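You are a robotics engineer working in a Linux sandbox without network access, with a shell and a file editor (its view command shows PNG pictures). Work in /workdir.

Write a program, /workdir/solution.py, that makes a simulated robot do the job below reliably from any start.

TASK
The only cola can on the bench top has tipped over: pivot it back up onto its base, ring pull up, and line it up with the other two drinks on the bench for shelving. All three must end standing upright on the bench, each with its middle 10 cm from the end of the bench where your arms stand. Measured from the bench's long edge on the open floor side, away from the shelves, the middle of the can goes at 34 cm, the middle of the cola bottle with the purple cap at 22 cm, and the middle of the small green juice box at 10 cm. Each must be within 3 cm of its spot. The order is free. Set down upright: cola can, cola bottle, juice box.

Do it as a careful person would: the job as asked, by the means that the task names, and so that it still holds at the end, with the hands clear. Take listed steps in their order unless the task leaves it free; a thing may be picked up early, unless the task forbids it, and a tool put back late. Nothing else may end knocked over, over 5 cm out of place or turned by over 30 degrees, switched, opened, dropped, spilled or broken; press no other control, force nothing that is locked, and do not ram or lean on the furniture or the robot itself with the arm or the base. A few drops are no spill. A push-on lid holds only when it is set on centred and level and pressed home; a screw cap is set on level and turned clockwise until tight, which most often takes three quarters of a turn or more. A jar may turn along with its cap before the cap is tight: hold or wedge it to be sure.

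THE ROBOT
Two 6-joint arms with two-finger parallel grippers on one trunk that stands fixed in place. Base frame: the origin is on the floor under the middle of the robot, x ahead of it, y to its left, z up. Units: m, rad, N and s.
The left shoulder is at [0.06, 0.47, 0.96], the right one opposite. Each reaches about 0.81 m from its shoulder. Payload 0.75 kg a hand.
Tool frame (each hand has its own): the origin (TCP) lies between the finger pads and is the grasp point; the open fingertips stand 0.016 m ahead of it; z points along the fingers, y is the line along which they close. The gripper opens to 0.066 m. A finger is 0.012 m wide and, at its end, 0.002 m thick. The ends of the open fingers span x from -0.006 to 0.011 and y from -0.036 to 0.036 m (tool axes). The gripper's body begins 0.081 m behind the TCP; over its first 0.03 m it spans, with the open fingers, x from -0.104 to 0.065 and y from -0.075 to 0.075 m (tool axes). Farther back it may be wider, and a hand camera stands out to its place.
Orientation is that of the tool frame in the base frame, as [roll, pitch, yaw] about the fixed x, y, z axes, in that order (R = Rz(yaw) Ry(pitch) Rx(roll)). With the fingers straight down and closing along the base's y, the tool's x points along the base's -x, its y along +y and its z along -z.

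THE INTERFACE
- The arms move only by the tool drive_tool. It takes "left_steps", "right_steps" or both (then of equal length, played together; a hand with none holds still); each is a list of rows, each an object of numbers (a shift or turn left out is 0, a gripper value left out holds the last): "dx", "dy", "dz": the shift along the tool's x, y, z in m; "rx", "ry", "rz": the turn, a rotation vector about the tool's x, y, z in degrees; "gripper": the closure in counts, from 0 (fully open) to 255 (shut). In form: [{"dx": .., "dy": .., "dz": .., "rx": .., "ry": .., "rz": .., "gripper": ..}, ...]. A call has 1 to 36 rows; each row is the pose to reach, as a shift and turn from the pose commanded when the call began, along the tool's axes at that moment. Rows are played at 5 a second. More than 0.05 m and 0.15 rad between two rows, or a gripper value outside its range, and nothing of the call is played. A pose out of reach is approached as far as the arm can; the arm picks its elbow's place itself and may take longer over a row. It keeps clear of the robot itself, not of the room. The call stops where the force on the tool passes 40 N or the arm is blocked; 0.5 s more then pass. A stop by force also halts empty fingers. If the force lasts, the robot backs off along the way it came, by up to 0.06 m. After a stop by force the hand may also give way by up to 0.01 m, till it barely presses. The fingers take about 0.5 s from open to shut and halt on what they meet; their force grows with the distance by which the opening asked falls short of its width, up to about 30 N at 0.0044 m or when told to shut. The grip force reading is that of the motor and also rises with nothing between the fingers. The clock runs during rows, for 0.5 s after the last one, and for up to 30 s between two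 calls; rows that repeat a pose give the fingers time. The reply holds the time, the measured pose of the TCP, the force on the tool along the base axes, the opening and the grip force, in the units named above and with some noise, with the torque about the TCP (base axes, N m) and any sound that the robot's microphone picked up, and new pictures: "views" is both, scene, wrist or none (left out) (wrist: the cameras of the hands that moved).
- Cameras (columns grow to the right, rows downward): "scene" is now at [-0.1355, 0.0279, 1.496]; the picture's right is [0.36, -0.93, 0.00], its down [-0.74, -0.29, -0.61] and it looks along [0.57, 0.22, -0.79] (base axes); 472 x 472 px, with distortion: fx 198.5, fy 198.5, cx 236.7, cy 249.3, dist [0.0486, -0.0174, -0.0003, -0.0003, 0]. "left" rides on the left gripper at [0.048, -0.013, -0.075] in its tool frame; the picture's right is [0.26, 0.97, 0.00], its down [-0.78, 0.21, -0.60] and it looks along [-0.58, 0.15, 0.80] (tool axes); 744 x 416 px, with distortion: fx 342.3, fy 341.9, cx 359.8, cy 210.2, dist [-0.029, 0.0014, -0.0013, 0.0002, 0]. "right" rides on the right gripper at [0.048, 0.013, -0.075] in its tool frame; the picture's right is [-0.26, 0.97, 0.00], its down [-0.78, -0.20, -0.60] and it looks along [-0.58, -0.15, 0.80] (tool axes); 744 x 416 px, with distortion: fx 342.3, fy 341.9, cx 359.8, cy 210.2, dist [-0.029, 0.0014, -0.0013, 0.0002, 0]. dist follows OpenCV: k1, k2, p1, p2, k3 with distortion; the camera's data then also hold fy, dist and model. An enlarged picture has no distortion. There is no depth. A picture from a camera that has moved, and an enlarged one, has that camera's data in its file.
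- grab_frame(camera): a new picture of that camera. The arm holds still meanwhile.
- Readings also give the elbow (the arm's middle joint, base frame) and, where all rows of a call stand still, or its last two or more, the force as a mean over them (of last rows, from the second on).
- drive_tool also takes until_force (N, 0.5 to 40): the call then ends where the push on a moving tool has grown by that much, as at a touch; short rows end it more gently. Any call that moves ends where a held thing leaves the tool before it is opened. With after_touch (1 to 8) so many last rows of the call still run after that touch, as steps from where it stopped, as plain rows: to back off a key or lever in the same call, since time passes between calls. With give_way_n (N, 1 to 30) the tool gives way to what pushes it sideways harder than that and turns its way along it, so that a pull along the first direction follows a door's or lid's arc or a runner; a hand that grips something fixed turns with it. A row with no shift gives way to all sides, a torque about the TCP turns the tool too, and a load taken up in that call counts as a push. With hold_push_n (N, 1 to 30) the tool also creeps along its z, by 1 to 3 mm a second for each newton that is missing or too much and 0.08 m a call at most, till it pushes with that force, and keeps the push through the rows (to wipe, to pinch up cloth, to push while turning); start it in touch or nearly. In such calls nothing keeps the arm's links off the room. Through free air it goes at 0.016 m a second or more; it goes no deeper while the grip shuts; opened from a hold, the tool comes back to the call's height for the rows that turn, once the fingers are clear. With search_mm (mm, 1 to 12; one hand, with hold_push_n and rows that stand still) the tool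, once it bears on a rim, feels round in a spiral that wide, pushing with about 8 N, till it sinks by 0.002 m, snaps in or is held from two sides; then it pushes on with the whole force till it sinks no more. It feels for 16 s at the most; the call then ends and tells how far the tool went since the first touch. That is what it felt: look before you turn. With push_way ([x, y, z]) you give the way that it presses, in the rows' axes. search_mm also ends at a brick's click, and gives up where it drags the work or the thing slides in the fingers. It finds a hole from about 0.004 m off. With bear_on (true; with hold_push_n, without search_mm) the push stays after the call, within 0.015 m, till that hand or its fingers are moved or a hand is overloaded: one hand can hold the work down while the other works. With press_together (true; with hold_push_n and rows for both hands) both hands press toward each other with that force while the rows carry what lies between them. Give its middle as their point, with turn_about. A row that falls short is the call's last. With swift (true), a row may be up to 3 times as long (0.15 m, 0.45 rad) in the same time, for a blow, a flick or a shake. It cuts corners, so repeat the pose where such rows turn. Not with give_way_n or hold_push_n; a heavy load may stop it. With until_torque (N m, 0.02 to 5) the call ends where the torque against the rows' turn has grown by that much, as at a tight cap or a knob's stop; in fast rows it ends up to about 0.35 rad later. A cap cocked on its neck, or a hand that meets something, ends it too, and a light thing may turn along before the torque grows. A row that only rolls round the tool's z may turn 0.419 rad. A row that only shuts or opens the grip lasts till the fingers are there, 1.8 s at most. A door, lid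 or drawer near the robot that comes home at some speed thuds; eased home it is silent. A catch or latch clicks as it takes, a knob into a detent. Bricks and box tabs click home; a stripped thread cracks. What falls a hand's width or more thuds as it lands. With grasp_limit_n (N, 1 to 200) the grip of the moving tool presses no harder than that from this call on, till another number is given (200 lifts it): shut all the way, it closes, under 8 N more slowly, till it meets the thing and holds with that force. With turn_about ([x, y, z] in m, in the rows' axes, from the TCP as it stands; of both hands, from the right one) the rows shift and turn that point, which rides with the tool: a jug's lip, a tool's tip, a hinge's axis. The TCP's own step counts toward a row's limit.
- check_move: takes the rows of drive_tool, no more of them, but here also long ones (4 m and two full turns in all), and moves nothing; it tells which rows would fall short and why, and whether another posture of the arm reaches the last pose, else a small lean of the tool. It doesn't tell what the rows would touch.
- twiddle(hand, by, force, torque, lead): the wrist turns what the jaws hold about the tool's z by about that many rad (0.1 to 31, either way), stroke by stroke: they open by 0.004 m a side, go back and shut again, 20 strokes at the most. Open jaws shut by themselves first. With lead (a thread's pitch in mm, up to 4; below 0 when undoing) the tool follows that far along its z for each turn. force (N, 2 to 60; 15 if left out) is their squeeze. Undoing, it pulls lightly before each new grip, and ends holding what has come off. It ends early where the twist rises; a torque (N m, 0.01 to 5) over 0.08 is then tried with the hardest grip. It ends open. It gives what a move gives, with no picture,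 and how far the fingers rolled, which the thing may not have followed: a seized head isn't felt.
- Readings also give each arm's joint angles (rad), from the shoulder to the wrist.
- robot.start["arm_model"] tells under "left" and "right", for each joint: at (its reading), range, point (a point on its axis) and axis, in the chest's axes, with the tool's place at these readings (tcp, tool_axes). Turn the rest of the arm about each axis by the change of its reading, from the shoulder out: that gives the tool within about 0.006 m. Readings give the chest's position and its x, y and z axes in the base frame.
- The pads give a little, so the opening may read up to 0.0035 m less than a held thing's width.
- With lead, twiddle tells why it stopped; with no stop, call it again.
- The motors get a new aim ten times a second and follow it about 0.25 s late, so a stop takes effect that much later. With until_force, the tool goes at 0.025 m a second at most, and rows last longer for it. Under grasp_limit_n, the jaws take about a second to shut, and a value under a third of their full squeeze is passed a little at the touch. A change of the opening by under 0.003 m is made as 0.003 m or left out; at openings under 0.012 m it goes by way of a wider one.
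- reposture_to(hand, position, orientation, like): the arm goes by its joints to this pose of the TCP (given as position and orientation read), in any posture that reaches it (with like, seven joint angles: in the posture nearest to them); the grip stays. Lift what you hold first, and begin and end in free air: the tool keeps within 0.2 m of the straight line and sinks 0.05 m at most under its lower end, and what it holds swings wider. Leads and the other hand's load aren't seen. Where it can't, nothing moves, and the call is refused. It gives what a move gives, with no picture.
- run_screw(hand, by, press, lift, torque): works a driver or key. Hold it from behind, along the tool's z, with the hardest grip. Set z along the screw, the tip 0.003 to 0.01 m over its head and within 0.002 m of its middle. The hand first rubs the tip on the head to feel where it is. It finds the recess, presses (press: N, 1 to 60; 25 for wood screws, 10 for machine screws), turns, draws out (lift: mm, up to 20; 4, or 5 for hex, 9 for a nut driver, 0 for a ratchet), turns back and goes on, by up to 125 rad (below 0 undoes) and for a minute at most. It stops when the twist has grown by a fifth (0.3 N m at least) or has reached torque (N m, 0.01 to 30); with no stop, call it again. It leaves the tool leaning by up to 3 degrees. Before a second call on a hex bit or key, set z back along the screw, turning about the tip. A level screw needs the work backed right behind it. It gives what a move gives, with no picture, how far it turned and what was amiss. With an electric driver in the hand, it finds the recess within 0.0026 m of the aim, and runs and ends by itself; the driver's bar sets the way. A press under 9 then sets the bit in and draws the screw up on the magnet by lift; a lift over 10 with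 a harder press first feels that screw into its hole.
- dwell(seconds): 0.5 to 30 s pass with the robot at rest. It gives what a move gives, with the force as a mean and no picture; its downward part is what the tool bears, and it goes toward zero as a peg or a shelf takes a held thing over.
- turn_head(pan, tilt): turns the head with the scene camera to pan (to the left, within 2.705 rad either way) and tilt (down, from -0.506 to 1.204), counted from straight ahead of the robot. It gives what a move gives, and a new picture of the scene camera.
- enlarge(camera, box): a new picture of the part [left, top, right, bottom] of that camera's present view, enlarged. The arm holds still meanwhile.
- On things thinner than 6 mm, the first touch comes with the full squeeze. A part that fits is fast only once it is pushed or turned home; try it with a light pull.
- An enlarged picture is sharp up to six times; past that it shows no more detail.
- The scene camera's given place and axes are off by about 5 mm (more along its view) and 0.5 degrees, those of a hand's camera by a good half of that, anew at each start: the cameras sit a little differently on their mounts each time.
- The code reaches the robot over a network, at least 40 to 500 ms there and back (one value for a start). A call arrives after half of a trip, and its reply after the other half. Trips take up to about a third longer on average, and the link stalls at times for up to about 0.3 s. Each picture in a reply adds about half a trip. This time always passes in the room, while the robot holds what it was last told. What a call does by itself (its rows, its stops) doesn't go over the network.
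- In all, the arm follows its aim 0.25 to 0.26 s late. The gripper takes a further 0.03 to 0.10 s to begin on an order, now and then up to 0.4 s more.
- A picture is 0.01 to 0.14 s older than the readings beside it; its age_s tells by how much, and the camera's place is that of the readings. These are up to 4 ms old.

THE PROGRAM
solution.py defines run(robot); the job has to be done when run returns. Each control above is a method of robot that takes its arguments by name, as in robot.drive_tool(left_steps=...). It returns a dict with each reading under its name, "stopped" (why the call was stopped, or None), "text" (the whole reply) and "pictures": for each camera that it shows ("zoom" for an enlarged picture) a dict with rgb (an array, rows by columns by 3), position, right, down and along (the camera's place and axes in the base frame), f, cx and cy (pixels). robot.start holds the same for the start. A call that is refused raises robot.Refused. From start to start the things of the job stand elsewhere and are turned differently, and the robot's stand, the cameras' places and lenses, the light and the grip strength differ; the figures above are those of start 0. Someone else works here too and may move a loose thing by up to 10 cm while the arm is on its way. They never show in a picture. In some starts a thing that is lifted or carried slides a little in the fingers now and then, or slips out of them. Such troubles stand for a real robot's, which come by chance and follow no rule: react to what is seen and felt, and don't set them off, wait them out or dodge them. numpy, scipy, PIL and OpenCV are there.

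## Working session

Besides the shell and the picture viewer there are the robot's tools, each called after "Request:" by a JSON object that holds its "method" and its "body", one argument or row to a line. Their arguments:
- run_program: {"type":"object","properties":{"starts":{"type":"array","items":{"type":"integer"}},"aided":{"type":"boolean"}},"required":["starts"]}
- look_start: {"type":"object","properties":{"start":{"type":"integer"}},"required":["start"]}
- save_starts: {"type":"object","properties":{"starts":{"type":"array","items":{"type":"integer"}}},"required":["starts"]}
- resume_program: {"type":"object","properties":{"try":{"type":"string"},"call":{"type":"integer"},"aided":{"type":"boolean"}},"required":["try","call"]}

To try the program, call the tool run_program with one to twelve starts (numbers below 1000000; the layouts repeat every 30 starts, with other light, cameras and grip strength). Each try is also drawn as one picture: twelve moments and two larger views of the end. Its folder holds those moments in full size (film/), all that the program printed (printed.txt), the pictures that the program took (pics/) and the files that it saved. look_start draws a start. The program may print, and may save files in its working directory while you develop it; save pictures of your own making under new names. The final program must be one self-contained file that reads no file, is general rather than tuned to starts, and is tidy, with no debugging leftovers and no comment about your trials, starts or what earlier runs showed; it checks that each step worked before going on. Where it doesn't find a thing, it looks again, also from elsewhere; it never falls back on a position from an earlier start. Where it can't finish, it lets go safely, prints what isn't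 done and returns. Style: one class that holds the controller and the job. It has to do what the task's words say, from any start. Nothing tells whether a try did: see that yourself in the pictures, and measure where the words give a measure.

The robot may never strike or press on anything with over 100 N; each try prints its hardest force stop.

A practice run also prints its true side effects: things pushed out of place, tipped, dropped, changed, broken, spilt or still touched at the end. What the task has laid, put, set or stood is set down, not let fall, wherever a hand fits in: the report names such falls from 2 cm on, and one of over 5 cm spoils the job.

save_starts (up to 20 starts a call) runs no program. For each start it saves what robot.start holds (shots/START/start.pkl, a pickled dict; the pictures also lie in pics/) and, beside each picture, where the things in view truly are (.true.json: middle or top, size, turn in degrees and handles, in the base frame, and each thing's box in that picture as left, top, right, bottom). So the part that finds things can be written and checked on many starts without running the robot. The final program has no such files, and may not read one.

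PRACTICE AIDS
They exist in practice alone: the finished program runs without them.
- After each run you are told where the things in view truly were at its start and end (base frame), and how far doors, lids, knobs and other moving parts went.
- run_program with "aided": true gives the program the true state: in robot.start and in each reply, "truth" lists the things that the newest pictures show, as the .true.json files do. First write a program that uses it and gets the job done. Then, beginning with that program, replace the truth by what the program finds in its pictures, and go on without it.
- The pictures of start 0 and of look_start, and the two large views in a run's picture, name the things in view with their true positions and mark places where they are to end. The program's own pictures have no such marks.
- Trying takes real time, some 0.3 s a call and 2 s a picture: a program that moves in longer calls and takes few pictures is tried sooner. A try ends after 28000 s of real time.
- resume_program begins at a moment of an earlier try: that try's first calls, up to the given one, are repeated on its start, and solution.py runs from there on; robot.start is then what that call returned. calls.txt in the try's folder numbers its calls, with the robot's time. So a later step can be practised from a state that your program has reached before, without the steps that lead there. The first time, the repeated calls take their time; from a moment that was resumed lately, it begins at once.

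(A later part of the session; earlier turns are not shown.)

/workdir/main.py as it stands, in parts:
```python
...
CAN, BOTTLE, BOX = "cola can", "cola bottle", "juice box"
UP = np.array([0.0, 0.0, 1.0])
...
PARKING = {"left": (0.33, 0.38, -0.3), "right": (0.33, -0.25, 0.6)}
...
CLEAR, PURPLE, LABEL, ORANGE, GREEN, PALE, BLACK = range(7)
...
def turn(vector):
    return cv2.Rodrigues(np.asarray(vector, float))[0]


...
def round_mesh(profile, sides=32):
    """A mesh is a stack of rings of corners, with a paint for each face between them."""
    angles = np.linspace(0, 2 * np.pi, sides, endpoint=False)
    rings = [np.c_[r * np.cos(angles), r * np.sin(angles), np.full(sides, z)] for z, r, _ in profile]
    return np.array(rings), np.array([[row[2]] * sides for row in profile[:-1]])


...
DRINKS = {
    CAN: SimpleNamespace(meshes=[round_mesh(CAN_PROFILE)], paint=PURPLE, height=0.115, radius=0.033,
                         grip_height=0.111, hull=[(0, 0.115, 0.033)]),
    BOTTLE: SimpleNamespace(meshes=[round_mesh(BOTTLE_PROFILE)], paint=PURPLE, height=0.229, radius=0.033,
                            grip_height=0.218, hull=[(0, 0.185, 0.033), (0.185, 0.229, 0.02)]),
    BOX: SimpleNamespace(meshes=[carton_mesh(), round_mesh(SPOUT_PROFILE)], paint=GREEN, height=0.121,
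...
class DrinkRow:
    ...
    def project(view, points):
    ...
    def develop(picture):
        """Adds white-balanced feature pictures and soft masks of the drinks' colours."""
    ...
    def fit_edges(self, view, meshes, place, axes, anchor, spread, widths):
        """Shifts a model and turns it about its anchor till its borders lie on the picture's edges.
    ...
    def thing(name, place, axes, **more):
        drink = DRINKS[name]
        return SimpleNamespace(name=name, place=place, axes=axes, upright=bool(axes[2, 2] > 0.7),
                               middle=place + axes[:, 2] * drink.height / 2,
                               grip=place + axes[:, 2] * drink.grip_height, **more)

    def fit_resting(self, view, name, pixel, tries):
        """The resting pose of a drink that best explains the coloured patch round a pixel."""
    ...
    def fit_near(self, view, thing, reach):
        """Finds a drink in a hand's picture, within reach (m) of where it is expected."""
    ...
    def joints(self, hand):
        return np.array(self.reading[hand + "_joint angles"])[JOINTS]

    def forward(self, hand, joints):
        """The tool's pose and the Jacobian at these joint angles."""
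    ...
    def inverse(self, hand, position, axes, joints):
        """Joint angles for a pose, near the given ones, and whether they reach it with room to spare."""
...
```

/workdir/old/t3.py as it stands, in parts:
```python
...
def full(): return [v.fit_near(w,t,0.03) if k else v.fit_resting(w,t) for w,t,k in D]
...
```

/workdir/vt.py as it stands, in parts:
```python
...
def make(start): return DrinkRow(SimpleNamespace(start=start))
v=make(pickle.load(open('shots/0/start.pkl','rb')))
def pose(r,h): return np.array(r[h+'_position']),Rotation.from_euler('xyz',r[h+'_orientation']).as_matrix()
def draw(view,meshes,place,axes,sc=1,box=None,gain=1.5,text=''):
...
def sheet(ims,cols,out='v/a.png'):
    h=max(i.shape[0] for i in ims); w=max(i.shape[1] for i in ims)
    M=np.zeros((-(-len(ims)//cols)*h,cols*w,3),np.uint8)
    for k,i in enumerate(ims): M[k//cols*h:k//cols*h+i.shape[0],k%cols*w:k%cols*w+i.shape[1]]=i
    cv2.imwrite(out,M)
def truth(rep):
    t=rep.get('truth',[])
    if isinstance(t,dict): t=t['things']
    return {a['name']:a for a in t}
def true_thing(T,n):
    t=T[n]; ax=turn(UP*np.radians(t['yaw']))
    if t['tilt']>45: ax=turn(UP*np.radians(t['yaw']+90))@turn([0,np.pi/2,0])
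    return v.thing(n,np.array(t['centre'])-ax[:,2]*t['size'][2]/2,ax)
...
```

```bash
cd /workdir && tail -n +101 runs/010_start0/out.txt | grep -v unmoved | cut -c1-190 | head -95
```

```text
74 74.8 down
      TRUE cola can [399. 220. 858.] yaw 52.0 tilt 0
76 77.2 grip left 0 [398.8 217.6 925.3] 65.70 0.10 None
78 79.1 drive left [395.1 217.9 974.8] miss [ -3.7   0.3 -10.5] [1.  0.9 0.2] F [-1.5, 1.3, -9.6] 65.70
79 81.9 drive left [ 331.4  385.  1124.3] miss [1.4 5.  4.3] [-0.9 -0.3  0.1] F [10.4, -4.6, 7.0] 65.70
81 82.9 bench [0.5 0.3] [ 1.  0. -0.  1.] [ 306. -118.]
82 82.9 find juice box rough 0.80 0.73 True fit 0.70 0.73 True [135.2  31. ]
83 82.9 find cola bottle rough 0.75 0.71 True fit 0.75 0.78 True [316.6 190.5]
84 82.9 find cola can rough 0.61 0.79 True fit 0.74 0.84 True [107.1 337.6]
84 82.9 PLAN juice box right heading 0.62 lean 0.75 [0. 0. 0.] [-35.5  68.8   0. ]
85 86.7 drive right [ 357.7 -140.5 1118.3] miss [-1.9  2.7 -1.7] [-0.3 -0.2  0.5] F [1.2, 1.2, 7.5] 65.90
87 90.5 drive right [ 362.5 -144.3  944.9] miss [ 2.9 -1.1 -0.1] [ 0.3 -0.2 -0.8] F [-0.3, 1.7, 6.7] 65.90
89 90.5 near right [-16.8  -5.4   1.1] [ 0.6  0.5 -2.1] tool [-15.7   8.9 102.6] mount [ 0.9 -3.6 -0.7] 0.78 fit 0.61 0.88
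90 92.5 drive right [ 372.1 -122.9  899.8] miss [-2.   0.8  1.7] [-0.1  0.1  0.9] F [-5.7, -9.8, 3.9] 65.90
92 92.5 near right [-4.5 -2.8 -2.4] [-0.7  3.4  2.5] tool [-27.1  -2.8  53.8] mount [ 0.4 -3.5 -0.7] 0.81 fit 0.73 0.90
93 94.4 drive right [420.6 -95.9 882.3] miss [ 0.7 -2.2 -1.4] [-0.  -0.1 -0.5] F [-9.2, -8.8, 3.6] 65.90
94 95.3 drive right [420.  -91.5 884.3] miss [0.1 2.2 0.6] [-0.  -0.1  0.3] F [-8.0, -10.8, 3.9] 65.90
96 95.3 near right [2.  3.5 0.1] [ 0.8 -0.3  3.1] tool [ 1.7 -0.2  5.9] mount [ 0.6 -2.8 -0.9] 0.87 fit 0.49 0.87
      TRUE juice box [425. -85. 859.] yaw 36.0 tilt 2
97 98.7 grip right 255 [419.9 -90.3 884.7] 36.50 8.00 None
      TRUE juice box [423. -89. 861.] yaw 37.0 tilt 1
99 100.3 drive right [417.3 -93.6 886.1] miss [ -2.6  -3.3 -12.6] [-1.5  1.  -0.6] F [2.4, -1.8, -10.5] 35.90
      TRUE juice box [427. -83. 875.] yaw 37.0 tilt 3
100 101.6 drive right [421.3 -88.9 900.5] miss [1.4 1.4 1.8] [ 0.3 -0.2  0.1] F [1.5, 0.9, -8.7] 35.90
100 101.6 lifted
      TRUE juice box [389. -17. 881.] yaw 37.0 tilt 4
102 104.1 drive right [382.7 -22.8 905.6] miss [-1.7 -1.3  6.9] [ 0.7 -0.6  0.2] F [-5.6, -14.1, 0.1] 35.90
102 104.1 carried
      TRUE juice box [389. -16. 877.] yaw 37.0 tilt 4
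104 105.2 drive right [382.3 -22.  901.3] miss [-0.4  0.8 -0.3] [-0.2 -0.3 -0.1] F [-2.8, -3.0, 3.7] 35.90
      TRUE juice box [390. -15. 874.] yaw 38.0 tilt 4
105 106.2 drive right [383.  -20.8 897.7] miss [0.7 1.2 0.4] [ 0.2 -0.2  0.2] F [0.3, 1.6, 3.3] 35.90
      TRUE juice box [388. -15. 868.] yaw 38.0 tilt 4
106 107.1 drive right [381.8 -20.9 891.8] miss [-1.2 -0.1 -1.9] [-0.2  0.4  0.1] F [-3.5, -3.4, 1.1] 35.90
      TRUE juice box [389. -16. 864.] yaw 37.0 tilt 3
107 108.1 drive right [382.7 -22.1 887.9] miss [ 0.9 -1.2  0.1] [-0.3  0.2 -0.3] F [-2.4, -2.2, 3.0] 35.90
      TRUE juice box [390. -15. 862.] yaw 37.0 tilt 4
108 109.1 drive right [383.6 -21.2 886. ] miss [0.9 0.9 2.1] [ 0.3 -0.2 -0.1] F [1.8, 2.5, 3.4] 35.90
      TRUE juice box [390. -15. 860.] yaw 38.0 tilt 3
109 110.1 drive right [384.6 -20.7 883.9] miss [1.  0.5 1.9] [ 0.2 -0.2 -0. ] F [0.6, 3.3, 5.2] 36.10
      TRUE juice box [391. -14. 860.] yaw 38.0 tilt 2
110 111.1 drive right [385.2 -20.  883.8] miss [0.6 0.7 3.9] [ 0.3 -0.3  0.1] F [2.1, 2.5, 6.2] 36.10
      TRUE juice box [392. -13. 859.] yaw 39.0 tilt 1
111 112.1 drive right [386.4 -19.4 883.2] miss [1.2 0.6 3.4] [ 0.3 -0.3  0. ] F [-0.2, -0.1, 9.0] 35.90
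111 112.1 down
      TRUE juice box [393. -12. 859.] yaw 39.0 tilt 0
113 113.4 grip right 0 [385.6 -20.8 875.5] 65.90 0.00 None
115 115.3 drive right [384.6 -21.  928.1] miss [-1.  -0.2 -7.4] [-0.8  0.6 -0.1] F [-0.1, -1.3, -8.3] 65.90
116 118.9 drive right [ 329.2 -254.2 1124.5] miss [-0.8 -4.2  4.5] [ 1.4 -0.5  0. ] F [9.2, 8.5, 6.4] 65.90
118 119.9 bench [0.5 0.4] [ 1.  0. -0.  1.] [ 306. -118.]
119 119.9 find juice box rough 0.81 0.72 True fit 0.70 0.69 True [101.7 105.4]
120 119.9 find cola bottle rough 0.75 0.71 True fit 0.74 0.78 True [316.6 190.5]
121 119.9 find cola can rough 0.61 0.79 True fit 0.74 0.83 True [107.1 337.6]
121 119.9 PLAN cola bottle left heading -0.70 lean 0.80 [0. 0. 0.] [-216.8   28.6    0. ]
122 124.6 drive left [ 545.2  136.9 1116.4] miss [-0.7 -2.4 -3.6] [ 0.6  0.3 -0.1] F [-16.2, 10.7, -8.8] 65.70
124 126.5 drive left [ 548.6  137.1 1052.1] miss [ 2.7 -2.2 -0.5] [-0.1 -0.3  0. ] F [8.4, -6.6, 6.5] 65.70
126 126.5 near left [-17.5  -4.   -1.7] [ 0.3 -1.4  0.9] tool [-33.4 -14.5  86.4] mount [-1.6  0.1  1.4] 0.88 fit 0.87 0.98
127 128.6 drive left [ 569.9  101.1 1023.2] miss [-0.6  1.3 -1.7] [ 0.3  0.3 -0.1] F [-15.7, 12.7, -4.6] 65.70
129 128.6 near left [ 0.  -1.5  0.2] [0.4 0.1 0.1] tool [-28.2  -1.6  38.1] mount [-1.6  0.1  1.4] 0.88 fit 0.84 0.97
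130 130.4 drive left [ 603.9   70.1 1021.5] miss [-1.1  0.7  0.4] [ 0.  -0.1  0.2] F [-22.0, 17.7, -7.8] 65.70
132 130.4 near left [ 0.7 -1.  -0.2] [-1.  -0.1 -1.2] tool [ 2.2 -0.2  5.2] mount [-1.6  0.1  1.4] 0.88 fit 0.90 0.99
133 132.9 grip left 255 [ 604.    69.1 1021.9] 30.00 17.90 None
      TRUE cola bottle [606.  72. 914.] yaw -23.0 tilt 0
135 134.0 drive left [ 603.7   68.9 1023. ] miss [ -0.3  -0.2 -12.9] [ 0.7  1.1 -0. ] F [-27.9, 19.9, -7.7] 30.00
      TRUE cola bottle [608.  71. 917.] yaw -23.0 tilt 0
136 135.0 drive left [ 604.9   68.  1025.5] miss [  0.9  -1.1 -10.4] [0.5 0.7 0. ] F [-4.8, 3.5, -12.7] 30.00
      TRUE cola bottle [608.  71. 919.] yaw -23.0 tilt 0
137 135.8 drive left [ 604.7   68.4 1027.1] miss [ 0.7 -0.7 -8.8] [ 0.7  0.9 -0.2] F [15.0, -11.2, -7.9] 30.00
      TRUE cola bottle [606.  72. 913.] yaw -23.0 tilt 0
      TRUE cola bottle [608.  71. 914.] yaw -23.0 tilt 0
139 137.8 drive left [ 604.7   68.4 1023.1] miss [ 0.8 -0.6  4.9] [-0.2 -0.4  0.1] F [3.3, -2.3, 2.0] 30.00
      TRUE cola bottle [608.  71. 913.] yaw -23.0 tilt 0
140 138.8 drive left [ 605.8   67.3 1021.7] miss [ 1.1 -1.1  2.6] [-0.4 -0.4 -0.2] F [15.2, -12.3, 8.8] 30.00
140 138.8 down
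142 140.5 grip left 0 [ 606.    67.1 1021.9] 65.90 0.00 None
143 140.5 TROUBLE the left arm stopped: stopped in row 1 (left hand): the force on the tool passed its limit at 40 N (the readings are from after the stop); the commanded pose is now the mea
144 142.4 drive left [ 607.6   67.7 1074.2] miss [ 1.6  0.6 -7.7] [0.5 0.4 0.4] F [-26.3, 20.0, -11.6] 65.90
145 143.4 drive left [ 604.8   66.6 1100.4] miss [ 274.8 -313.4  -19.6] [-12.3 -25.3 -22.9] F [-7.6, 3.5, -0.4] 65.90
145 143.4 TROUBLE the left hand did not get to its place
146 144.2 drive left [ 604.5   66.7 1104.6] miss [ -0.3   0.1 -15.4] [-0.3 -0.4 -0. ] F [-3.5, 3.2, 1.1] 65.90
147 145.0 drive left [ 604.4   66.5 1104.6] miss [ 274.4 -313.5  -15.4] [-12.6 -25.7 -22.9] F [-1.5, 0.0, 0.9] 65.90
147 145.0 TROUBLE the left hand did not get to its place
148 145.8 drive left [ 604.1   66.5 1104.4] miss [ -0.3   0.  -15.6] [ 0.   0.1 -0. ] F [-1.8, 0.8, 0.7] 65.90
149 146.6 drive left [ 603.6   66.9 1104. ] miss [ 273.6 -313.1  -16. ] [-12.5 -25.4 -23. ] F [-3.4, 1.4, -1.4] 65.90
149 146.6 TROUBLE the left hand did not get to its place
150 147.3 drive left [ 602.4   67.6 1105.3] miss [ -1.2   0.7 -14.7] [0.1 0.1 0. ] F [-2.8, 1.8, -0.8] 65.90
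151 148.1 drive left [ 602.1   67.8 1105.5] miss [ 272.1 -312.2  -14.5] [-12.4 -25.3 -23. ] F [-2.5, 0.9, -2.2] 65.90
151 148.1 TROUBLE the left hand did not get to its place
152 148.9 drive left [ 602.6   68.4 1105.9] miss [  0.5   0.6 -14.1] [ 0.  -0.   0.2] F [-1.7, 0.0, -1.9] 65.90
153 149.7 drive left [ 602.5   68.2 1106. ] miss [ 272.5 -311.8  -14. ] [-12.4 -25.3 -22.8] F [0.9, -1.0, -1.7] 65.90
153 149.7 TROUBLE the left hand did not get to its place
154 150.7 drive left [ 602.6   68.4 1106. ] miss [  0.1   0.2 -14. ] [ 0. -0.  0.] F [1.7, -0.1, -4.1] 65.90
155 151.5 drive left [ 602.2   68.8 1105.4] miss [ 272.2 -311.2  -14.6] [-12.2 -25.1 -22.8] F [2.6, -1.3, -4.8] 65.90
155 151.5 TROUBLE the left hand did not get to its place
156 152.3 drive left [ 602.1   68.9 1105.2] miss [ -0.1   0.1 -14.8] [0.1 0.1 0. ] F [2.5, -1.4, -5.4] 65.90
```

```bash
cd /workdir && cat > fits.py <<'EOF'
exec(open('vt.py').read())
ims=[]
kind=sys.argv[1]; which=sys.argv[2]
for run in sys.argv[3:]:
    run,_,sel=run.partition(':')
    log,fits=pickle.load(open(f'runs/{run}/log.pkl','rb'))
    for k,tag,name,place,axes,pos,sup,cov in fits:
        if tag!=kind or which not in name+' all' or (sel and str(k) not in sel.split(',')): continue
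        w=v.develop(list(log[k][2]['pictures'].values())[0]); w['position']=pos
        ims.append(draw(w,DRINKS[name].meshes,place,axes,box=320,text=f'{run[9:]} {k} {sup:.2f} {cov:.2f}'))
sheet(ims,min(5,len(ims)))
EOF
python fits.py near all 010_start0
```

```text
(no output)
```

View /workdir/v/a.png

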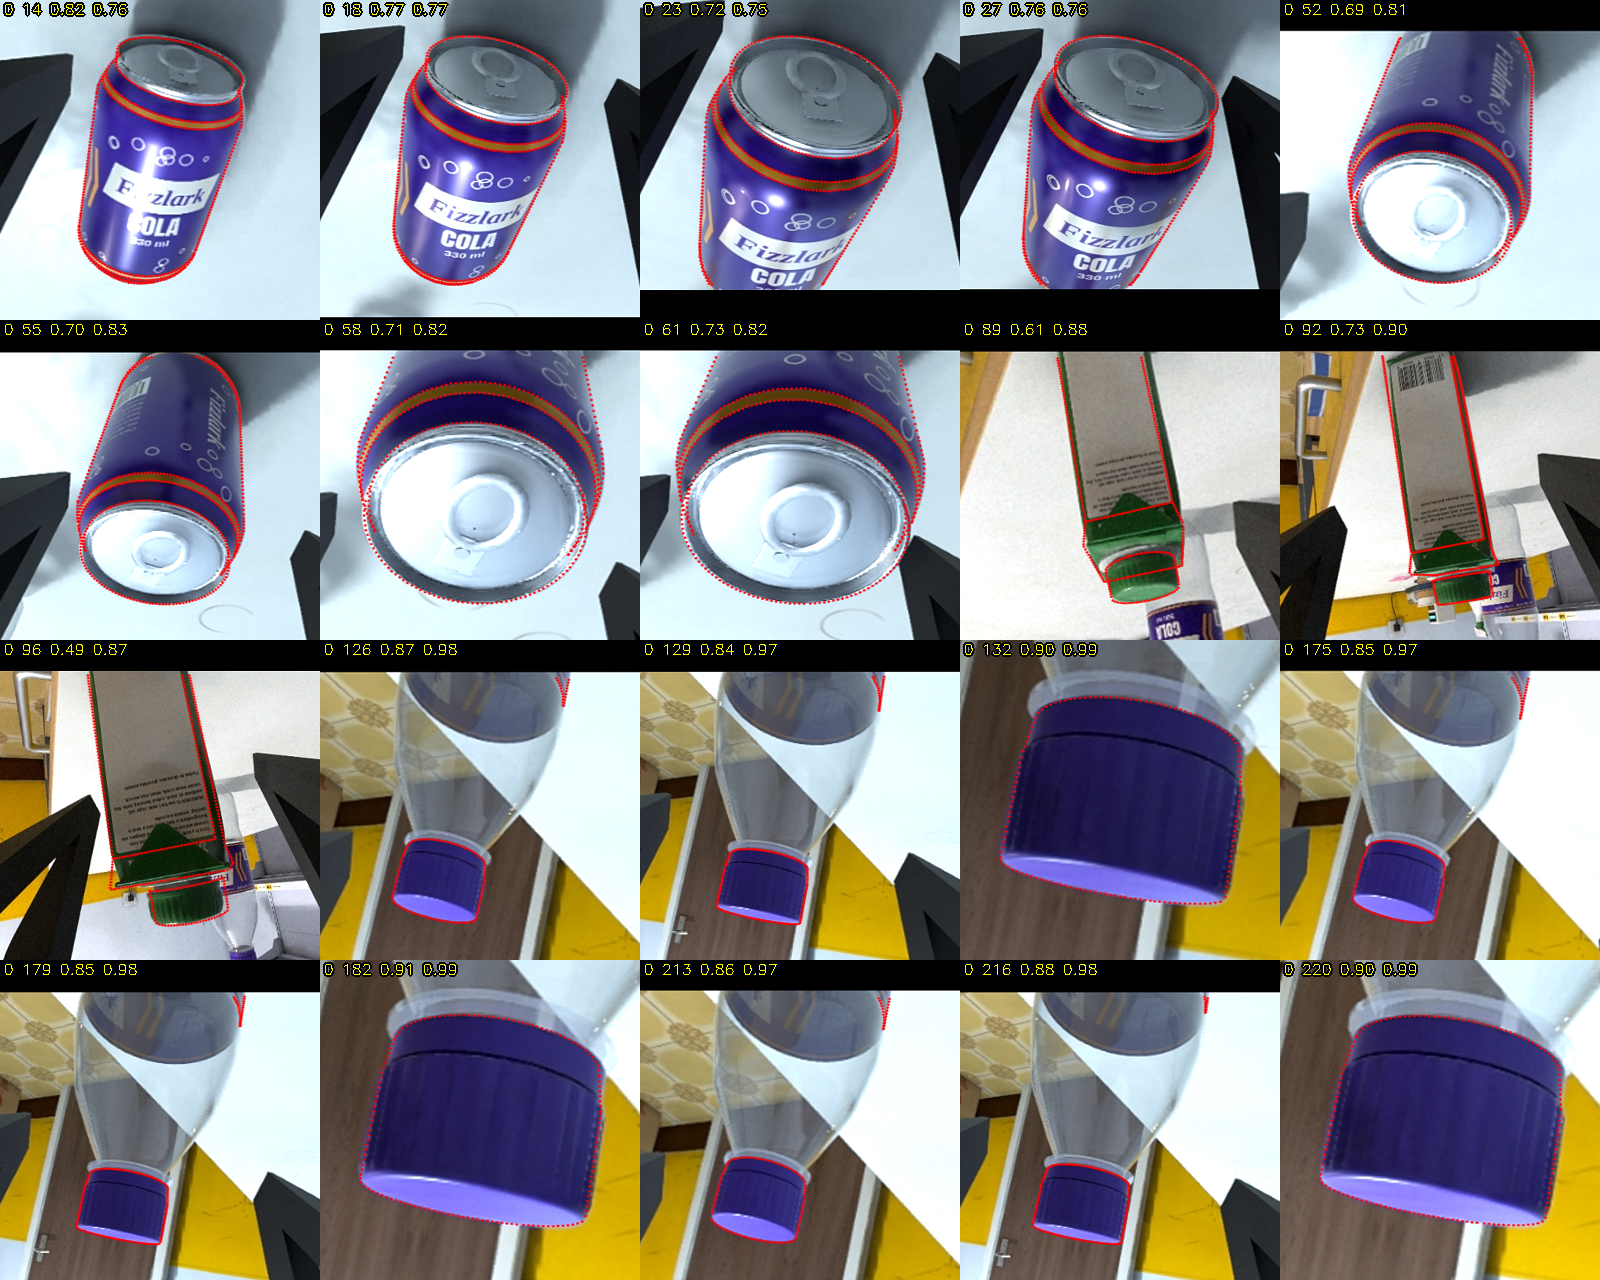

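```bash
cd /workdir && cat > t11.py <<'EOF'
exec(open('vt.py').read())
ims=[]
log,fits=pickle.load(open(f'runs/010_start0/log.pkl','rb'))
for k in (92,96):
    im=log[k][2]['pictures']['right']['rgb'][:,180:560,::-1]; ims.append(cv2.resize((255*(im/255.)**.7).astype(np.uint8),None,fx=2,fy=2,interpolation=cv2.INTER_CUBIC))
sheet(ims,2)
EOF
python t11.py
```

```text
(no output)
```

View /workdir/v/a.png

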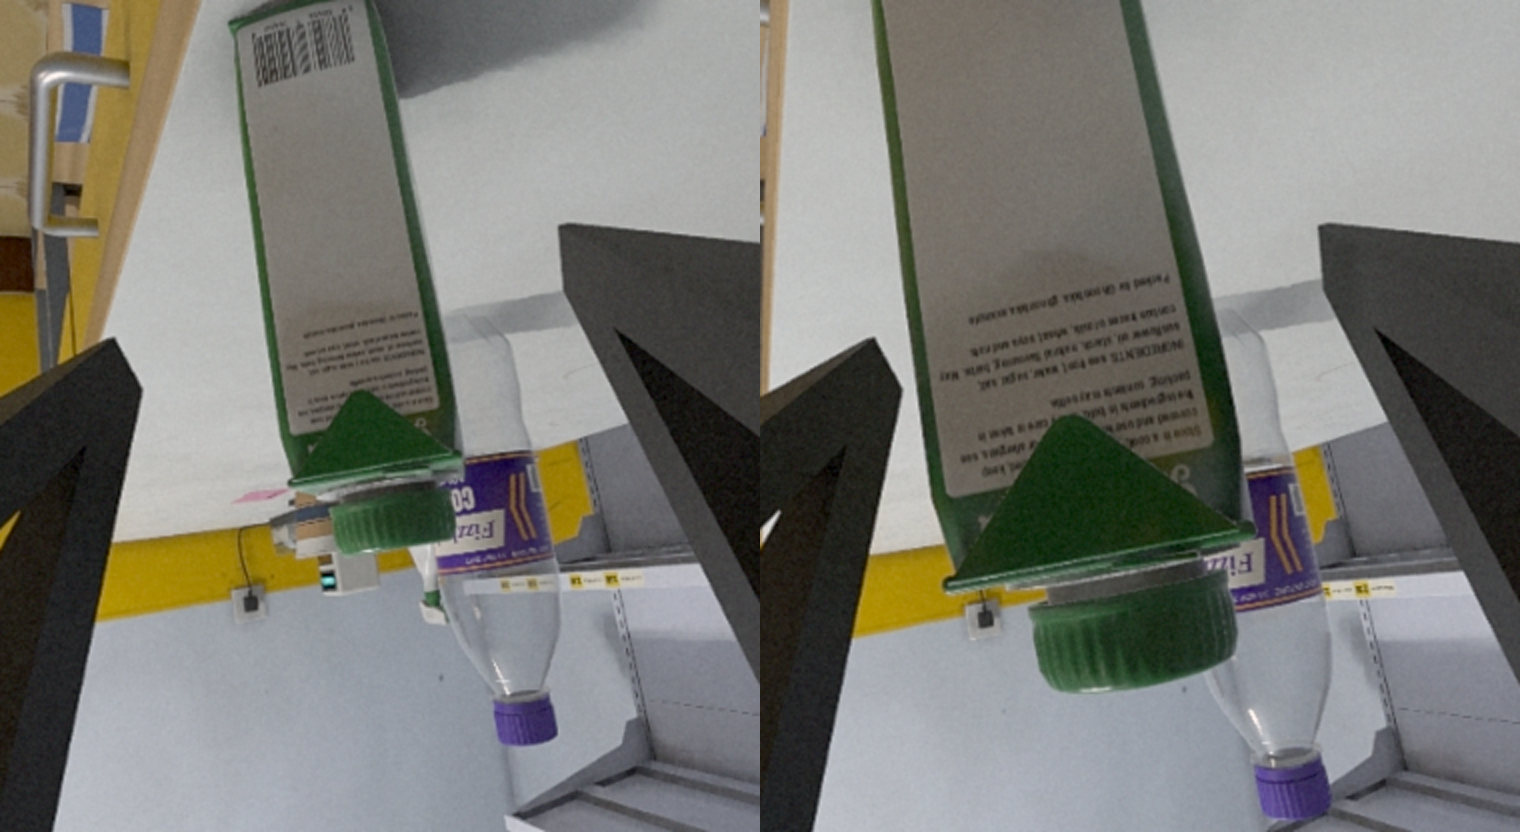

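```bash
cd /workdir && cat > t12.py <<'EOF'
exec(open('vt.py').read())
D=[]
for f in sorted(glob.glob('runs/007*/log.pkl')):
    log=pickle.load(open(f,'rb')); T=truth(log[0][1]); T.update(truth(log[4][1])); th=true_thing(T,BOX)
    for k in (21,23,25):
        w=v.develop(log[k][1]['pictures']['right']); r=v.fit_near(w,th,.025); D.append((w,r,[.01]*3+[.05,.05,.1]))
    w=v.develop(log[8][1]['pictures']['zoom']); D.append((w,v.fit_resting(w,BOX,v.project(w,th.middle),4),[.02,.02,.004,1e-4,1e-4,.05]))
log,fits=pickle.load(open(f'runs/010_start0/log.pkl','rb'))
for k,tag,name,place,axes,pos,sup,cov in fits:
    if tag=='near' and name==BOX:
        w=v.develop(log[k][2]['pictures']['right']); w['position']=pos; D.append((w,v.thing(BOX,place,axes),[.01]*3+[.05,.05,.1]))
def mk(P):
    a,b,p,c,z0,z1,z2,at,bt,ab,bb,s0,s1,r0,r1=P/1e3
    prof=[(0,0,0,GREEN),(0,ab,bb,GREEN),(z0,a,b,PALE),(z1,a,b,GREEN),(z2,at,bt,GREEN),(z2,0,0,GREEN)]
    half=np.array([(1,-p/b),(1,p/b),(1-c/a,1),(c/a-1,1)]); out=np.r_[half,-half]
    return [(np.array([np.c_[out*(x,y),np.full(8,z)] for z,x,y,_ in prof]),np.array([[r[3],GREEN,GREEN,GREEN]*2 for r in prof[:-1]])),round_mesh([(s0,r0,GREEN),(s1,r1,GREEN),(s1,0,GREEN)])]
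def ev(P,upd=False,W=(3,2,1.5,1.5)):
    M=mk(P); S=[]
    for i,(w,t,sp) in enumerate(D):
        p,A,s=v.fit_edges(w,M,t.place,t.axes,UP*.08,sp,W); S.append(s)
        if upd: D[i]=(w,v.thing(BOX,p if sp[3]>.01 else t.place,A),sp)
    return np.array(S)
P=np.array([23.5,17.5,14.7,3,2,98,106.5,23.3,17.5,23,17,110,121,13.3,12.8])
for st in (1,1,.5,.5,.3):
    best=ev(P,True,np.geomspace(8,1.5,10)); best=ev(P).mean()
    for i in range(len(P)):
        if i==12: continue
        for d in (st,-st):
            Q=P.copy(); Q[i]+=d; s=ev(Q).mean()
            if s>best+.0005: P,best=Q,s; break
    print(P,best,flush=True)
S=ev(P,True); print(S)
sheet([draw(w,mk(P),t.place,t.axes,box=320,text='%.2f'%s) for (w,t,sp),s in zip(D,S) if sp[3]>.01],6)
EOF
time python t12.py
```

```text
[ 22.5  17.5  14.7   4.    3.   97.  106.5  23.3  17.5  22.   17.  111.  121.   13.3  12.8] 0.7245362599666777
[ 22.5  17.5  14.7   4.    3.   98.  106.5  23.3  17.5  22.   17.  111.  121.   13.3  12.8] 0.7308401050314081
[ 22.5  17.5  14.7   4.    3.   97.5 106.5  23.3  17.5  22.   17.5 111.  121.   13.3  12.8] 0.7332434878405647
[ 22.5  17.5  14.7   4.    3.   97.5 106.5  23.3  17.5  22.   17.5 111.  121.   13.3  12.8] 0.7333433932000262
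[ 22.5  17.5  15.    3.7   3.   97.5 106.5  23.6  17.5  22.   17.5 111.  121.   13.3  12.8] 0.7370241236917129
[0.76 0.71 0.67 0.7  0.75 0.7  0.64 0.68 0.84 0.79 0.72 0.73 0.8  0.75 0.68 0.72 0.8  0.77 0.68 0.71 0.84 0.8  0.71]
real	0m18.262s
user	0m18.097s
sys	0m0.318s
```

View /workdir/v/a.png

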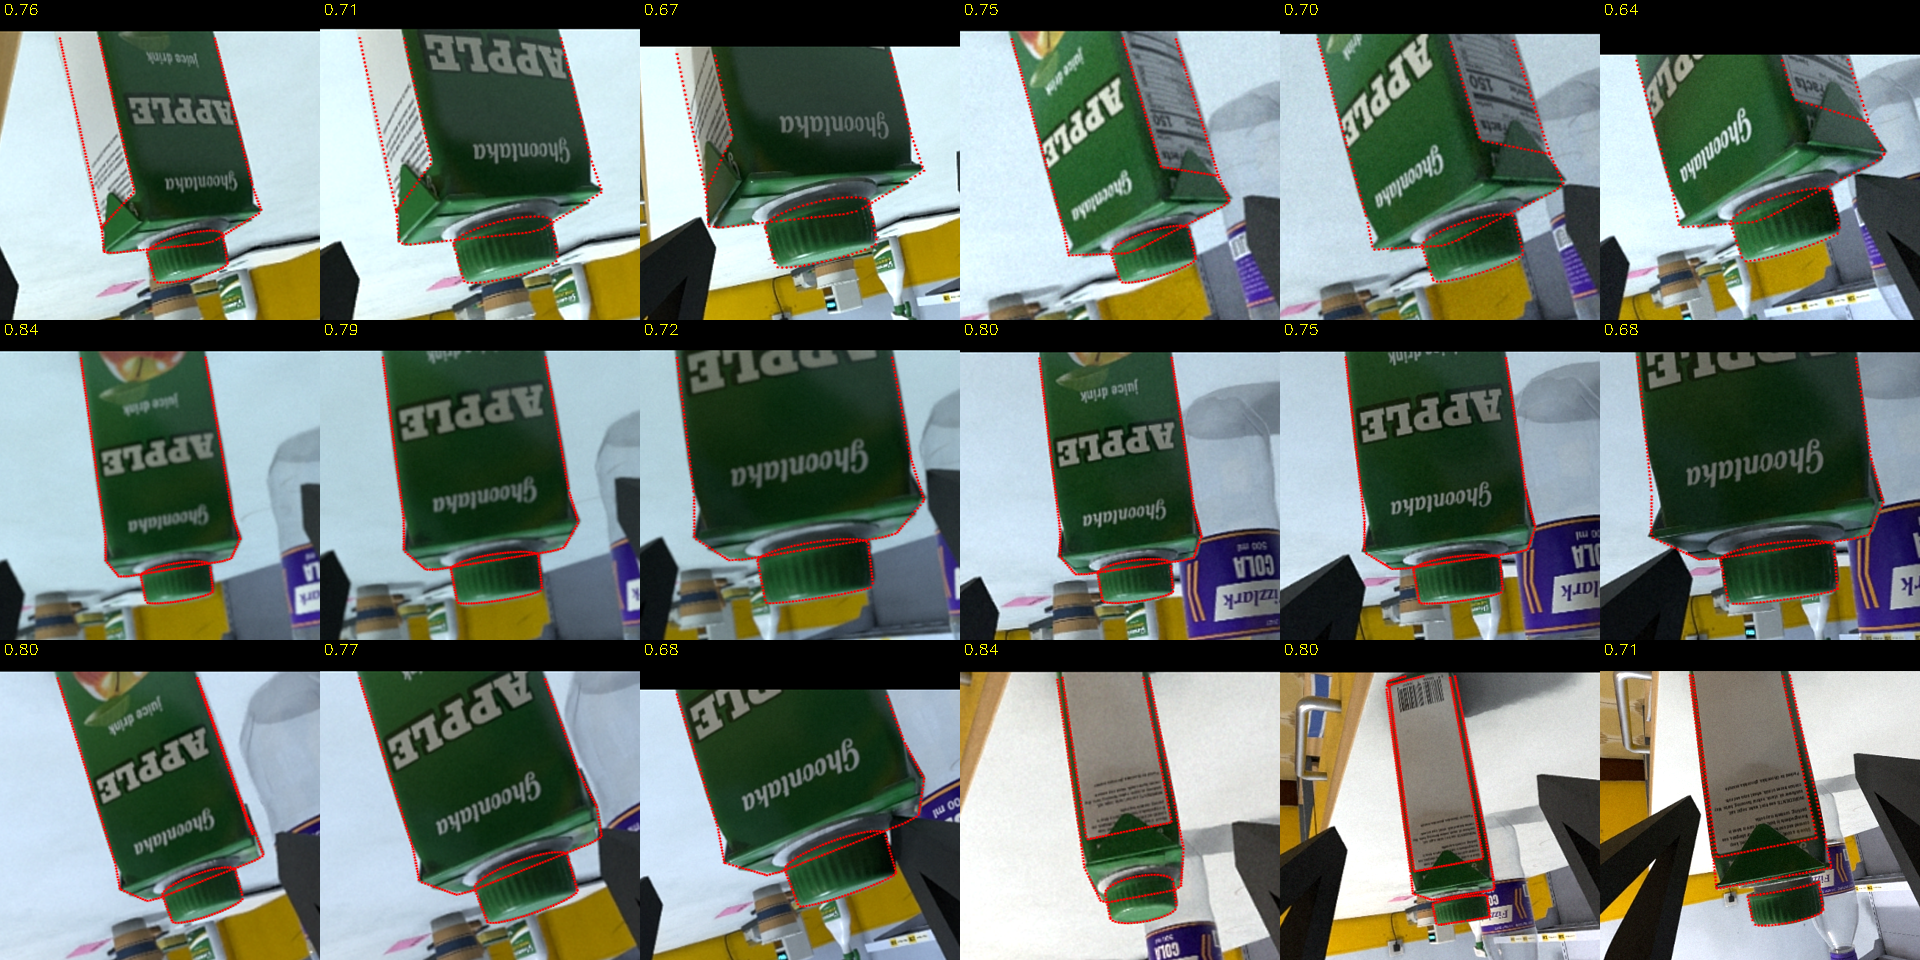

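```bash
cd /workdir && cat > t13.py <<'EOF'
exec(open('vt.py').read())
np.set_printoptions(precision=1)
log,fits=pickle.load(open(f'runs/{sys.argv[1]}/log.pkl','rb')); v=make(log[0][2])
aim={h:v.pose(h) for h in PARKING}; prev={h:v.joints(h) for h in PARKING}
for k,(c,a,r) in enumerate(log[:int(sys.argv[2])]):
    if c!='drive_tool': continue
    h='left' if 'left_steps' in a else 'right'; row=a[h+'_steps'][-1]; v.reading=r
    if 'dx' not in row: continue
    p,R=aim[h]; aim[h]=(p+R@[row['dx'],row['dy'],row['dz']],R@turn(np.radians([row['rx'],row['ry'],row['rz']])))
    q=v.inverse(h,*v.pose(h),v.joints(h))[0]; qc=v.inverse(h,*aim[h],q)[0]
    tau=v.forward(h,q)[2].T@np.r_[r[h+'_contact_force'],r[h+'_ft_torque']]
    print(k,h[0],'el %.2f'%q[2],'dq',((q-prev[h])*1e3).round().astype(int),'off',((qc-q)*1e3).round().astype(int),'tau',-tau,'|F| %.0f'%np.linalg.norm(r[h+'_contact_force']),'OOR' if 'out of reach' in r['text'] else '')
    prev[h]=q
EOF
python t13.py 010_start0 138
```

```text
1 l el 1.33 dq [   1   13 -115   -2  104    1] off [  0  16 -15   1   6  -1] tau [ 0.2 -1.3 -5.2 -0.  -2.8 -0. ] |F| 20 
2 l el 1.82 dq [-359 -465  495    5 -345 -653] off [  2  -8 -13 -11   5  -1] tau [-0.5 -2.7 -3.2 -0.4 -0.1  0. ] |F| 10 
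3 r el 0.68 dq [   0   60 -304    4  243   -2] off [  0  21 -22  -2  13   6] tau [ 0.1 -3.4 -6.2 -0.  -4.8  0. ] |F| 30 
4 r el 1.63 dq [-258 -786  955  -28 -477 -846] off [  8  -7   7 -15   2   4] tau [-0.6  0.7  4.5 -0.3  3.2 -0. ] |F| 14 
10 l el 2.00 dq [-181 -136  177   10 -342 -663] off [ 11 -10   9 -18  -7  11] tau [-0.4  0.6  3.8 -0.2  1.8  0. ] |F| 11 
12 l el 2.13 dq [ 10 469 134 -16   0  12] off [  1  11  -6 -14   5   7] tau [ 0.1 -0.5 -3.2 -0.1 -1.6 -0.1] |F| 9 
15 l el 2.20 dq [  25  130   69    5 -206   22] off [  7   9   7 -11   1  12] tau [0.2 2.  2.4 0.3 0.3 0.1] |F| 7 
16 l el 2.21 dq [10  2 12 -1 -7  4] off [  5   8   3 -15   4  13] tau [ 0.5  1.4  1.4  0.2  0.  -0. ] |F| 5 
19 l el 2.24 dq [  3  56  31  -2 -85   4] off [  4  13   8 -15  -9  13] tau [0.5 2.2 2.7 0.3 0.4 0. ] |F| 8 
20 l el 2.25 dq [  6   7   1  -1 -13   9] off [ -2  11  10 -10  -9   2] tau [ 0.6  2.2  2.6  0.2  0.3 -0. ] |F| 8 
21 l el 2.25 dq [ -4   0   2   5  -1 -11] off [ -9   5  10 -12  -7  -2] tau [-0.4  1.6  2.3 -0.1  0.7  0. ] |F| 6 
24 l el 2.22 dq [ 24  19 -32  -7  17  21] off [ -5  12 -10 -15   0   7] tau [ 0.4 -1.2 -5.1  0.1 -2.3 -0. ] |F| 13 
25 l el 2.21 dq [-1  3 -5  2  1  7] off [-12  12 -10  -7  -5   1] tau [-0.2 -1.  -4.8 -0.1 -2.8  0. ] |F| 12 
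30 l el 2.06 dq [  40  -22 -149    1  172   46] off [  3  -7 -12  -7   4   2] tau [ 0.5 -2.6 -4.   0.4 -1.   0.1] |F| 10 
32 l el 1.87 dq [  59   53 -191   -3  132   53] off [  4   9 -10  -3   1   4] tau [ 0.6 -1.2 -5.5  0.2 -2.9  0. ] |F| 16 
34 l el 1.58 dq [  73  177 -290    6   99   72] off [ 1 16 -3 -5  3  4] tau [ 0.5  1.1 -3.2  0.4 -2.5  0. ] |F| 15 
36 l el 1.58 dq [  2   4  -3   2 -10   1] off [-1 18 23 -7 -7  3] tau [-0.3  7.1  7.   0.2  1.5  0. ] |F| 18 
37 l el 1.58 dq [  0  -4   7   3 -14  -1] off [  0  26  23 -10  -5   4] tau [-0.8  9.7  9.5 -0.1  2.2 -0. ] |F| 25 
41 l el 1.46 dq [   2  -14 -123   -4  183    4] off [ -1 -35  -2  -6   2   1] tau [ 0.4 -3.6 -3.1  0.  -0.3 -0. ] |F| 10 
42 l el 1.83 dq [ -68 -769  372   -9   68  409] off [-4 -9 -3 -3 13  8] tau [-0.5  0.8  4.6 -0.2  2.8  0.1] |F| 13 
48 l el 1.76 dq [  12  198  -73   61 -393 -196] off [  5  17 -21  -1  -4  -2] tau [ 0.  -1.7 -5.7  0.2 -3.3  0. ] |F| 15 
50 l el 1.89 dq [  6 227 135   8 -76  -8] off [ 2  7  6 -9  2  6] tau [-0.2  2.1  2.2 -0.2  0.3 -0. ] |F| 6 
53 l el 1.95 dq [  30   81   55  -42 -129   53] off [  6  11   4 -16  -4  13] tau [ 0.7  2.7  3.1  0.1  0.7 -0.1] |F| 8 
56 l el 1.83 dq [  22   97 -118  -14   18   26] off [  3  11 -11 -11   2   7] tau [ 0.2 -1.5 -5.4  0.  -2.7 -0. ] |F| 15 
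59 l el 1.83 dq [  0  41   2   9 -42  -4] off [-1  4 12 -6 -9  0] tau [-0.1  2.9  3.1  0.   0.7  0. ] |F| 8 
64 l el 1.82 dq [ -1  -5 -16   0  38  -5] off [  0 -34 -13  -8   5   8] tau [ 0.  -4.8 -2.4 -0.   0.2 -0. ] |F| 12 
65 l el 1.82 dq [  3 -13  -2   0  -2  14] off [  1 -37 -14  -5  -6   2] tau [ 0.6 -5.9 -4.9  0.1 -1.4 -0. ] |F| 12 
67 l el 1.92 dq [ 279  -82  105 -126  -22  336] off [  7 -33   4 -10   2  13] tau [ 0.6 -2.4  1.8  0.2  2.2 -0. ] |F| 14 
69 l el 1.93 dq [  7   0   5 -10 -12  16] off [ 0 -9  5 -1 -4 -1] tau [ 0.4  0.4  3.   0.2  1.4 -0.1] |F| 9 
70 l el 1.93 dq [ 1  2  4  1 -9  2] off [-1  2  9 -4 -9 -1] tau [-0.1  1.   1.3  0.2  0.2  0.1] |F| 4 
71 l el 1.94 dq [  0   5  10   1 -15   0] off [ 0  3  6 -7 -6  1] tau [0.1 1.2 1.6 0.2 0.3 0. ] |F| 4 
72 l el 1.94 dq [  1   5   3  -2 -12   1] off [-1  4 10 -7 -7  3] tau [ 0.2  1.9  3.2  0.1  1.  -0.1] |F| 8 
73 l el 1.95 dq [ -2   0   4  -2 -13  -2] off [ 1 10 13 -6 -6  7] tau [ 0.5  3.2  4.3  0.3  1.3 -0. ] |F| 10 
74 l el 1.95 dq [  1   1   3  -7 -15   4] off [ 0 15 17 -1 -4  5] tau [ 0.3  4.4  5.1  0.2  1.4 -0.1] |F| 12 
78 l el 1.84 dq [   4  -61 -106   21  190  -22] off [ -3 -23 -13   3   8  -7] tau [ 0.  -3.7 -3.6 -0.1 -0.6  0. ] |F| 10 
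79 l el 1.81 dq [-393 -474  -33  122  507 -232] off [ 17 -14   9 -13   3  17] tau [-0.3  0.4  4.3 -0.2  2.9 -0. ] |F| 13 
85 r el 1.73 dq [ 237   66   95 -254 -568  306] off [ 2 18  2 -8 -4  8] tau [ 0.1  2.7  3.1  0.3  0.8 -0. ] |F| 8 
87 r el 2.15 dq [ -14  170  425 -451 -543  531] off [  0  15   2  19   0 -26] tau [-0.4  2.7  2.6  0.1  0.5 -0.1] |F| 7 
90 r el 2.12 dq [  13  161  -35 -317  -72  354] off [  6  21 -15 -14   5  19] tau [ 1.4  0.9 -2.7 -0.2 -1.6 -0.1] |F| 12 
93 r el 1.93 dq [ -73  166 -185  201  -62 -249] off [  1  20 -19  21   4 -22] tau [-0.1  0.6 -3.3 -0.2 -1.4  0. ] |F| 13 
94 r el 1.92 dq [  4   2 -12  50   1 -57] off [  4  16 -13  14   2 -13] tau [ 0.7  1.1 -3.  -0.1 -1.2  0.1] |F| 14 
99 r el 1.91 dq [   4   -9  -12  142   45 -139] off [  0 -27 -14  -1  -3  -4] tau [ 1.4 -5.1 -3.5 -0.2 -0.9 -0.1] |F| 11 
100 r el 1.90 dq [ -6 -19 -10  29 -18 -38] off [ -4 -28  -8  -8  -9   5] tau [ 0.3 -4.7 -2.9 -0.1 -1.   0. ] |F| 9 
102 r el 1.77 dq [ 173   72 -134 -160  132  269] off [  1  16 -23   3   9  -7] tau [ 1.9 -0.5 -4.4 -0.4 -1.9 -0.1] |F| 15 
104 r el 1.77 dq [  4  10   1 -39  -1  39] off [ -4  14  -9  20  -6 -22] tau [ 0.   1.5 -0.2 -0.1 -0.6 -0. ] |F| 6 
105 r el 1.77 dq [ -1   9   2 -31 -13  30] off [ -3  12  -2  29  -1 -29] tau [-0.1  1.6  1.4  0.1  0.1 -0.1] |F| 4 
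106 r el 1.77 dq [ 0 10  3 -4 -7  7] off [ -3  10  -2   9  -1 -11] tau [-0.7  0.4 -0.9 -0.1 -0.1  0.1] |F| 5 
107 r el 1.77 dq [-2  7  0 -4  2  6] off [ -2  10   1 -10 -10   8] tau [-0.1  1.2 -0.1 -0.1 -0.4 -0.1] |F| 4 
108 r el 1.77 dq [  0   6   0 -27  -7  29] off [ -1  11   4  -8 -10   5] tau [ 0.3  1.8  2.   0.2  0.1 -0.1] |F| 5 
109 r el 1.77 dq [ -1   6   1 -31  -7  31] off [ 0 13  6 -4 -9  2] tau [-0.5  2.8  2.6  0.2  0.4 -0.1] |F| 6 
110 r el 1.78 dq [  0   2   2 -32  -7  31] off [ 0 19  7  0 -8  0] tau [ 0.5  3.4  3.1  0.3  0.1 -0.1] |F| 7 
111 r el 1.78 dq [ -1   4   0 -31  -6  29] off [ 1 24  9  3 -8  0] tau [ 0.3  4.7  3.   0.4 -0.   0. ] |F| 9 
115 r el 1.72 dq [   1  -82  -57  331  118 -347] off [ -1 -26  -9   6  -3  -9] tau [ 0.2 -4.3 -3.3 -0.3 -0.6  0.1] |F| 8 
116 r el 1.65 dq [-351 -603  -68  640  995 -848] off [ 1 -2 -1 -3  9 -2] tau [-0.3  0.5  4.4 -0.1  3.1 -0. ] |F| 14 
122 l el 1.16 dq [ 278  744 -653   97 -563 -161] off [  4  10 -13  -3 -10  -1] tau [-0.2 -2.5 -6.4  0.3 -4.4  0.1] |F| 21 
124 l el 1.37 dq [  -5    4  216   39 -233  -49] off [ -4 -10  12   1  -5  -3] tau [-0.5  2.5  4.4 -0.2  2.   0.1] |F| 13 
127 l el 1.22 dq [  43  155 -153  -69    4   70] off [ 4  1 -5 -8 -4  8] tau [ 0.7 -1.5 -5.5  0.2 -3.3 -0. ] |F| 21 
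130 l el 0.91 dq [  14  191 -315  -35  113   41] off [  2   8 -17  -2   3   1] tau [ 0.8 -3.2 -7.   0.2 -4.7 -0. ] |F| 29 
135 l el 0.85 dq [  3  21 -53  -7  56   7] off [  0 -11 -12   2  -5  -3] tau [-0.4 -2.6 -7.5 -0.1 -5.6 -0. ] |F| 35 
136 l el 0.85 dq [ 1  1 -6 -3 -4  2] off [ -1 -51 -11   4 -12  -5] tau [ 0.  -8.6 -6.8  0.2 -3.   0. ] |F| 14 
137 l el 0.83 dq [ -1   2 -12   4  15  -6] off [ -3 -70   5   5 -22  -6] tau [-0.1 -6.9 -1.4  0.1  1.3  0.1] |F| 20 
```

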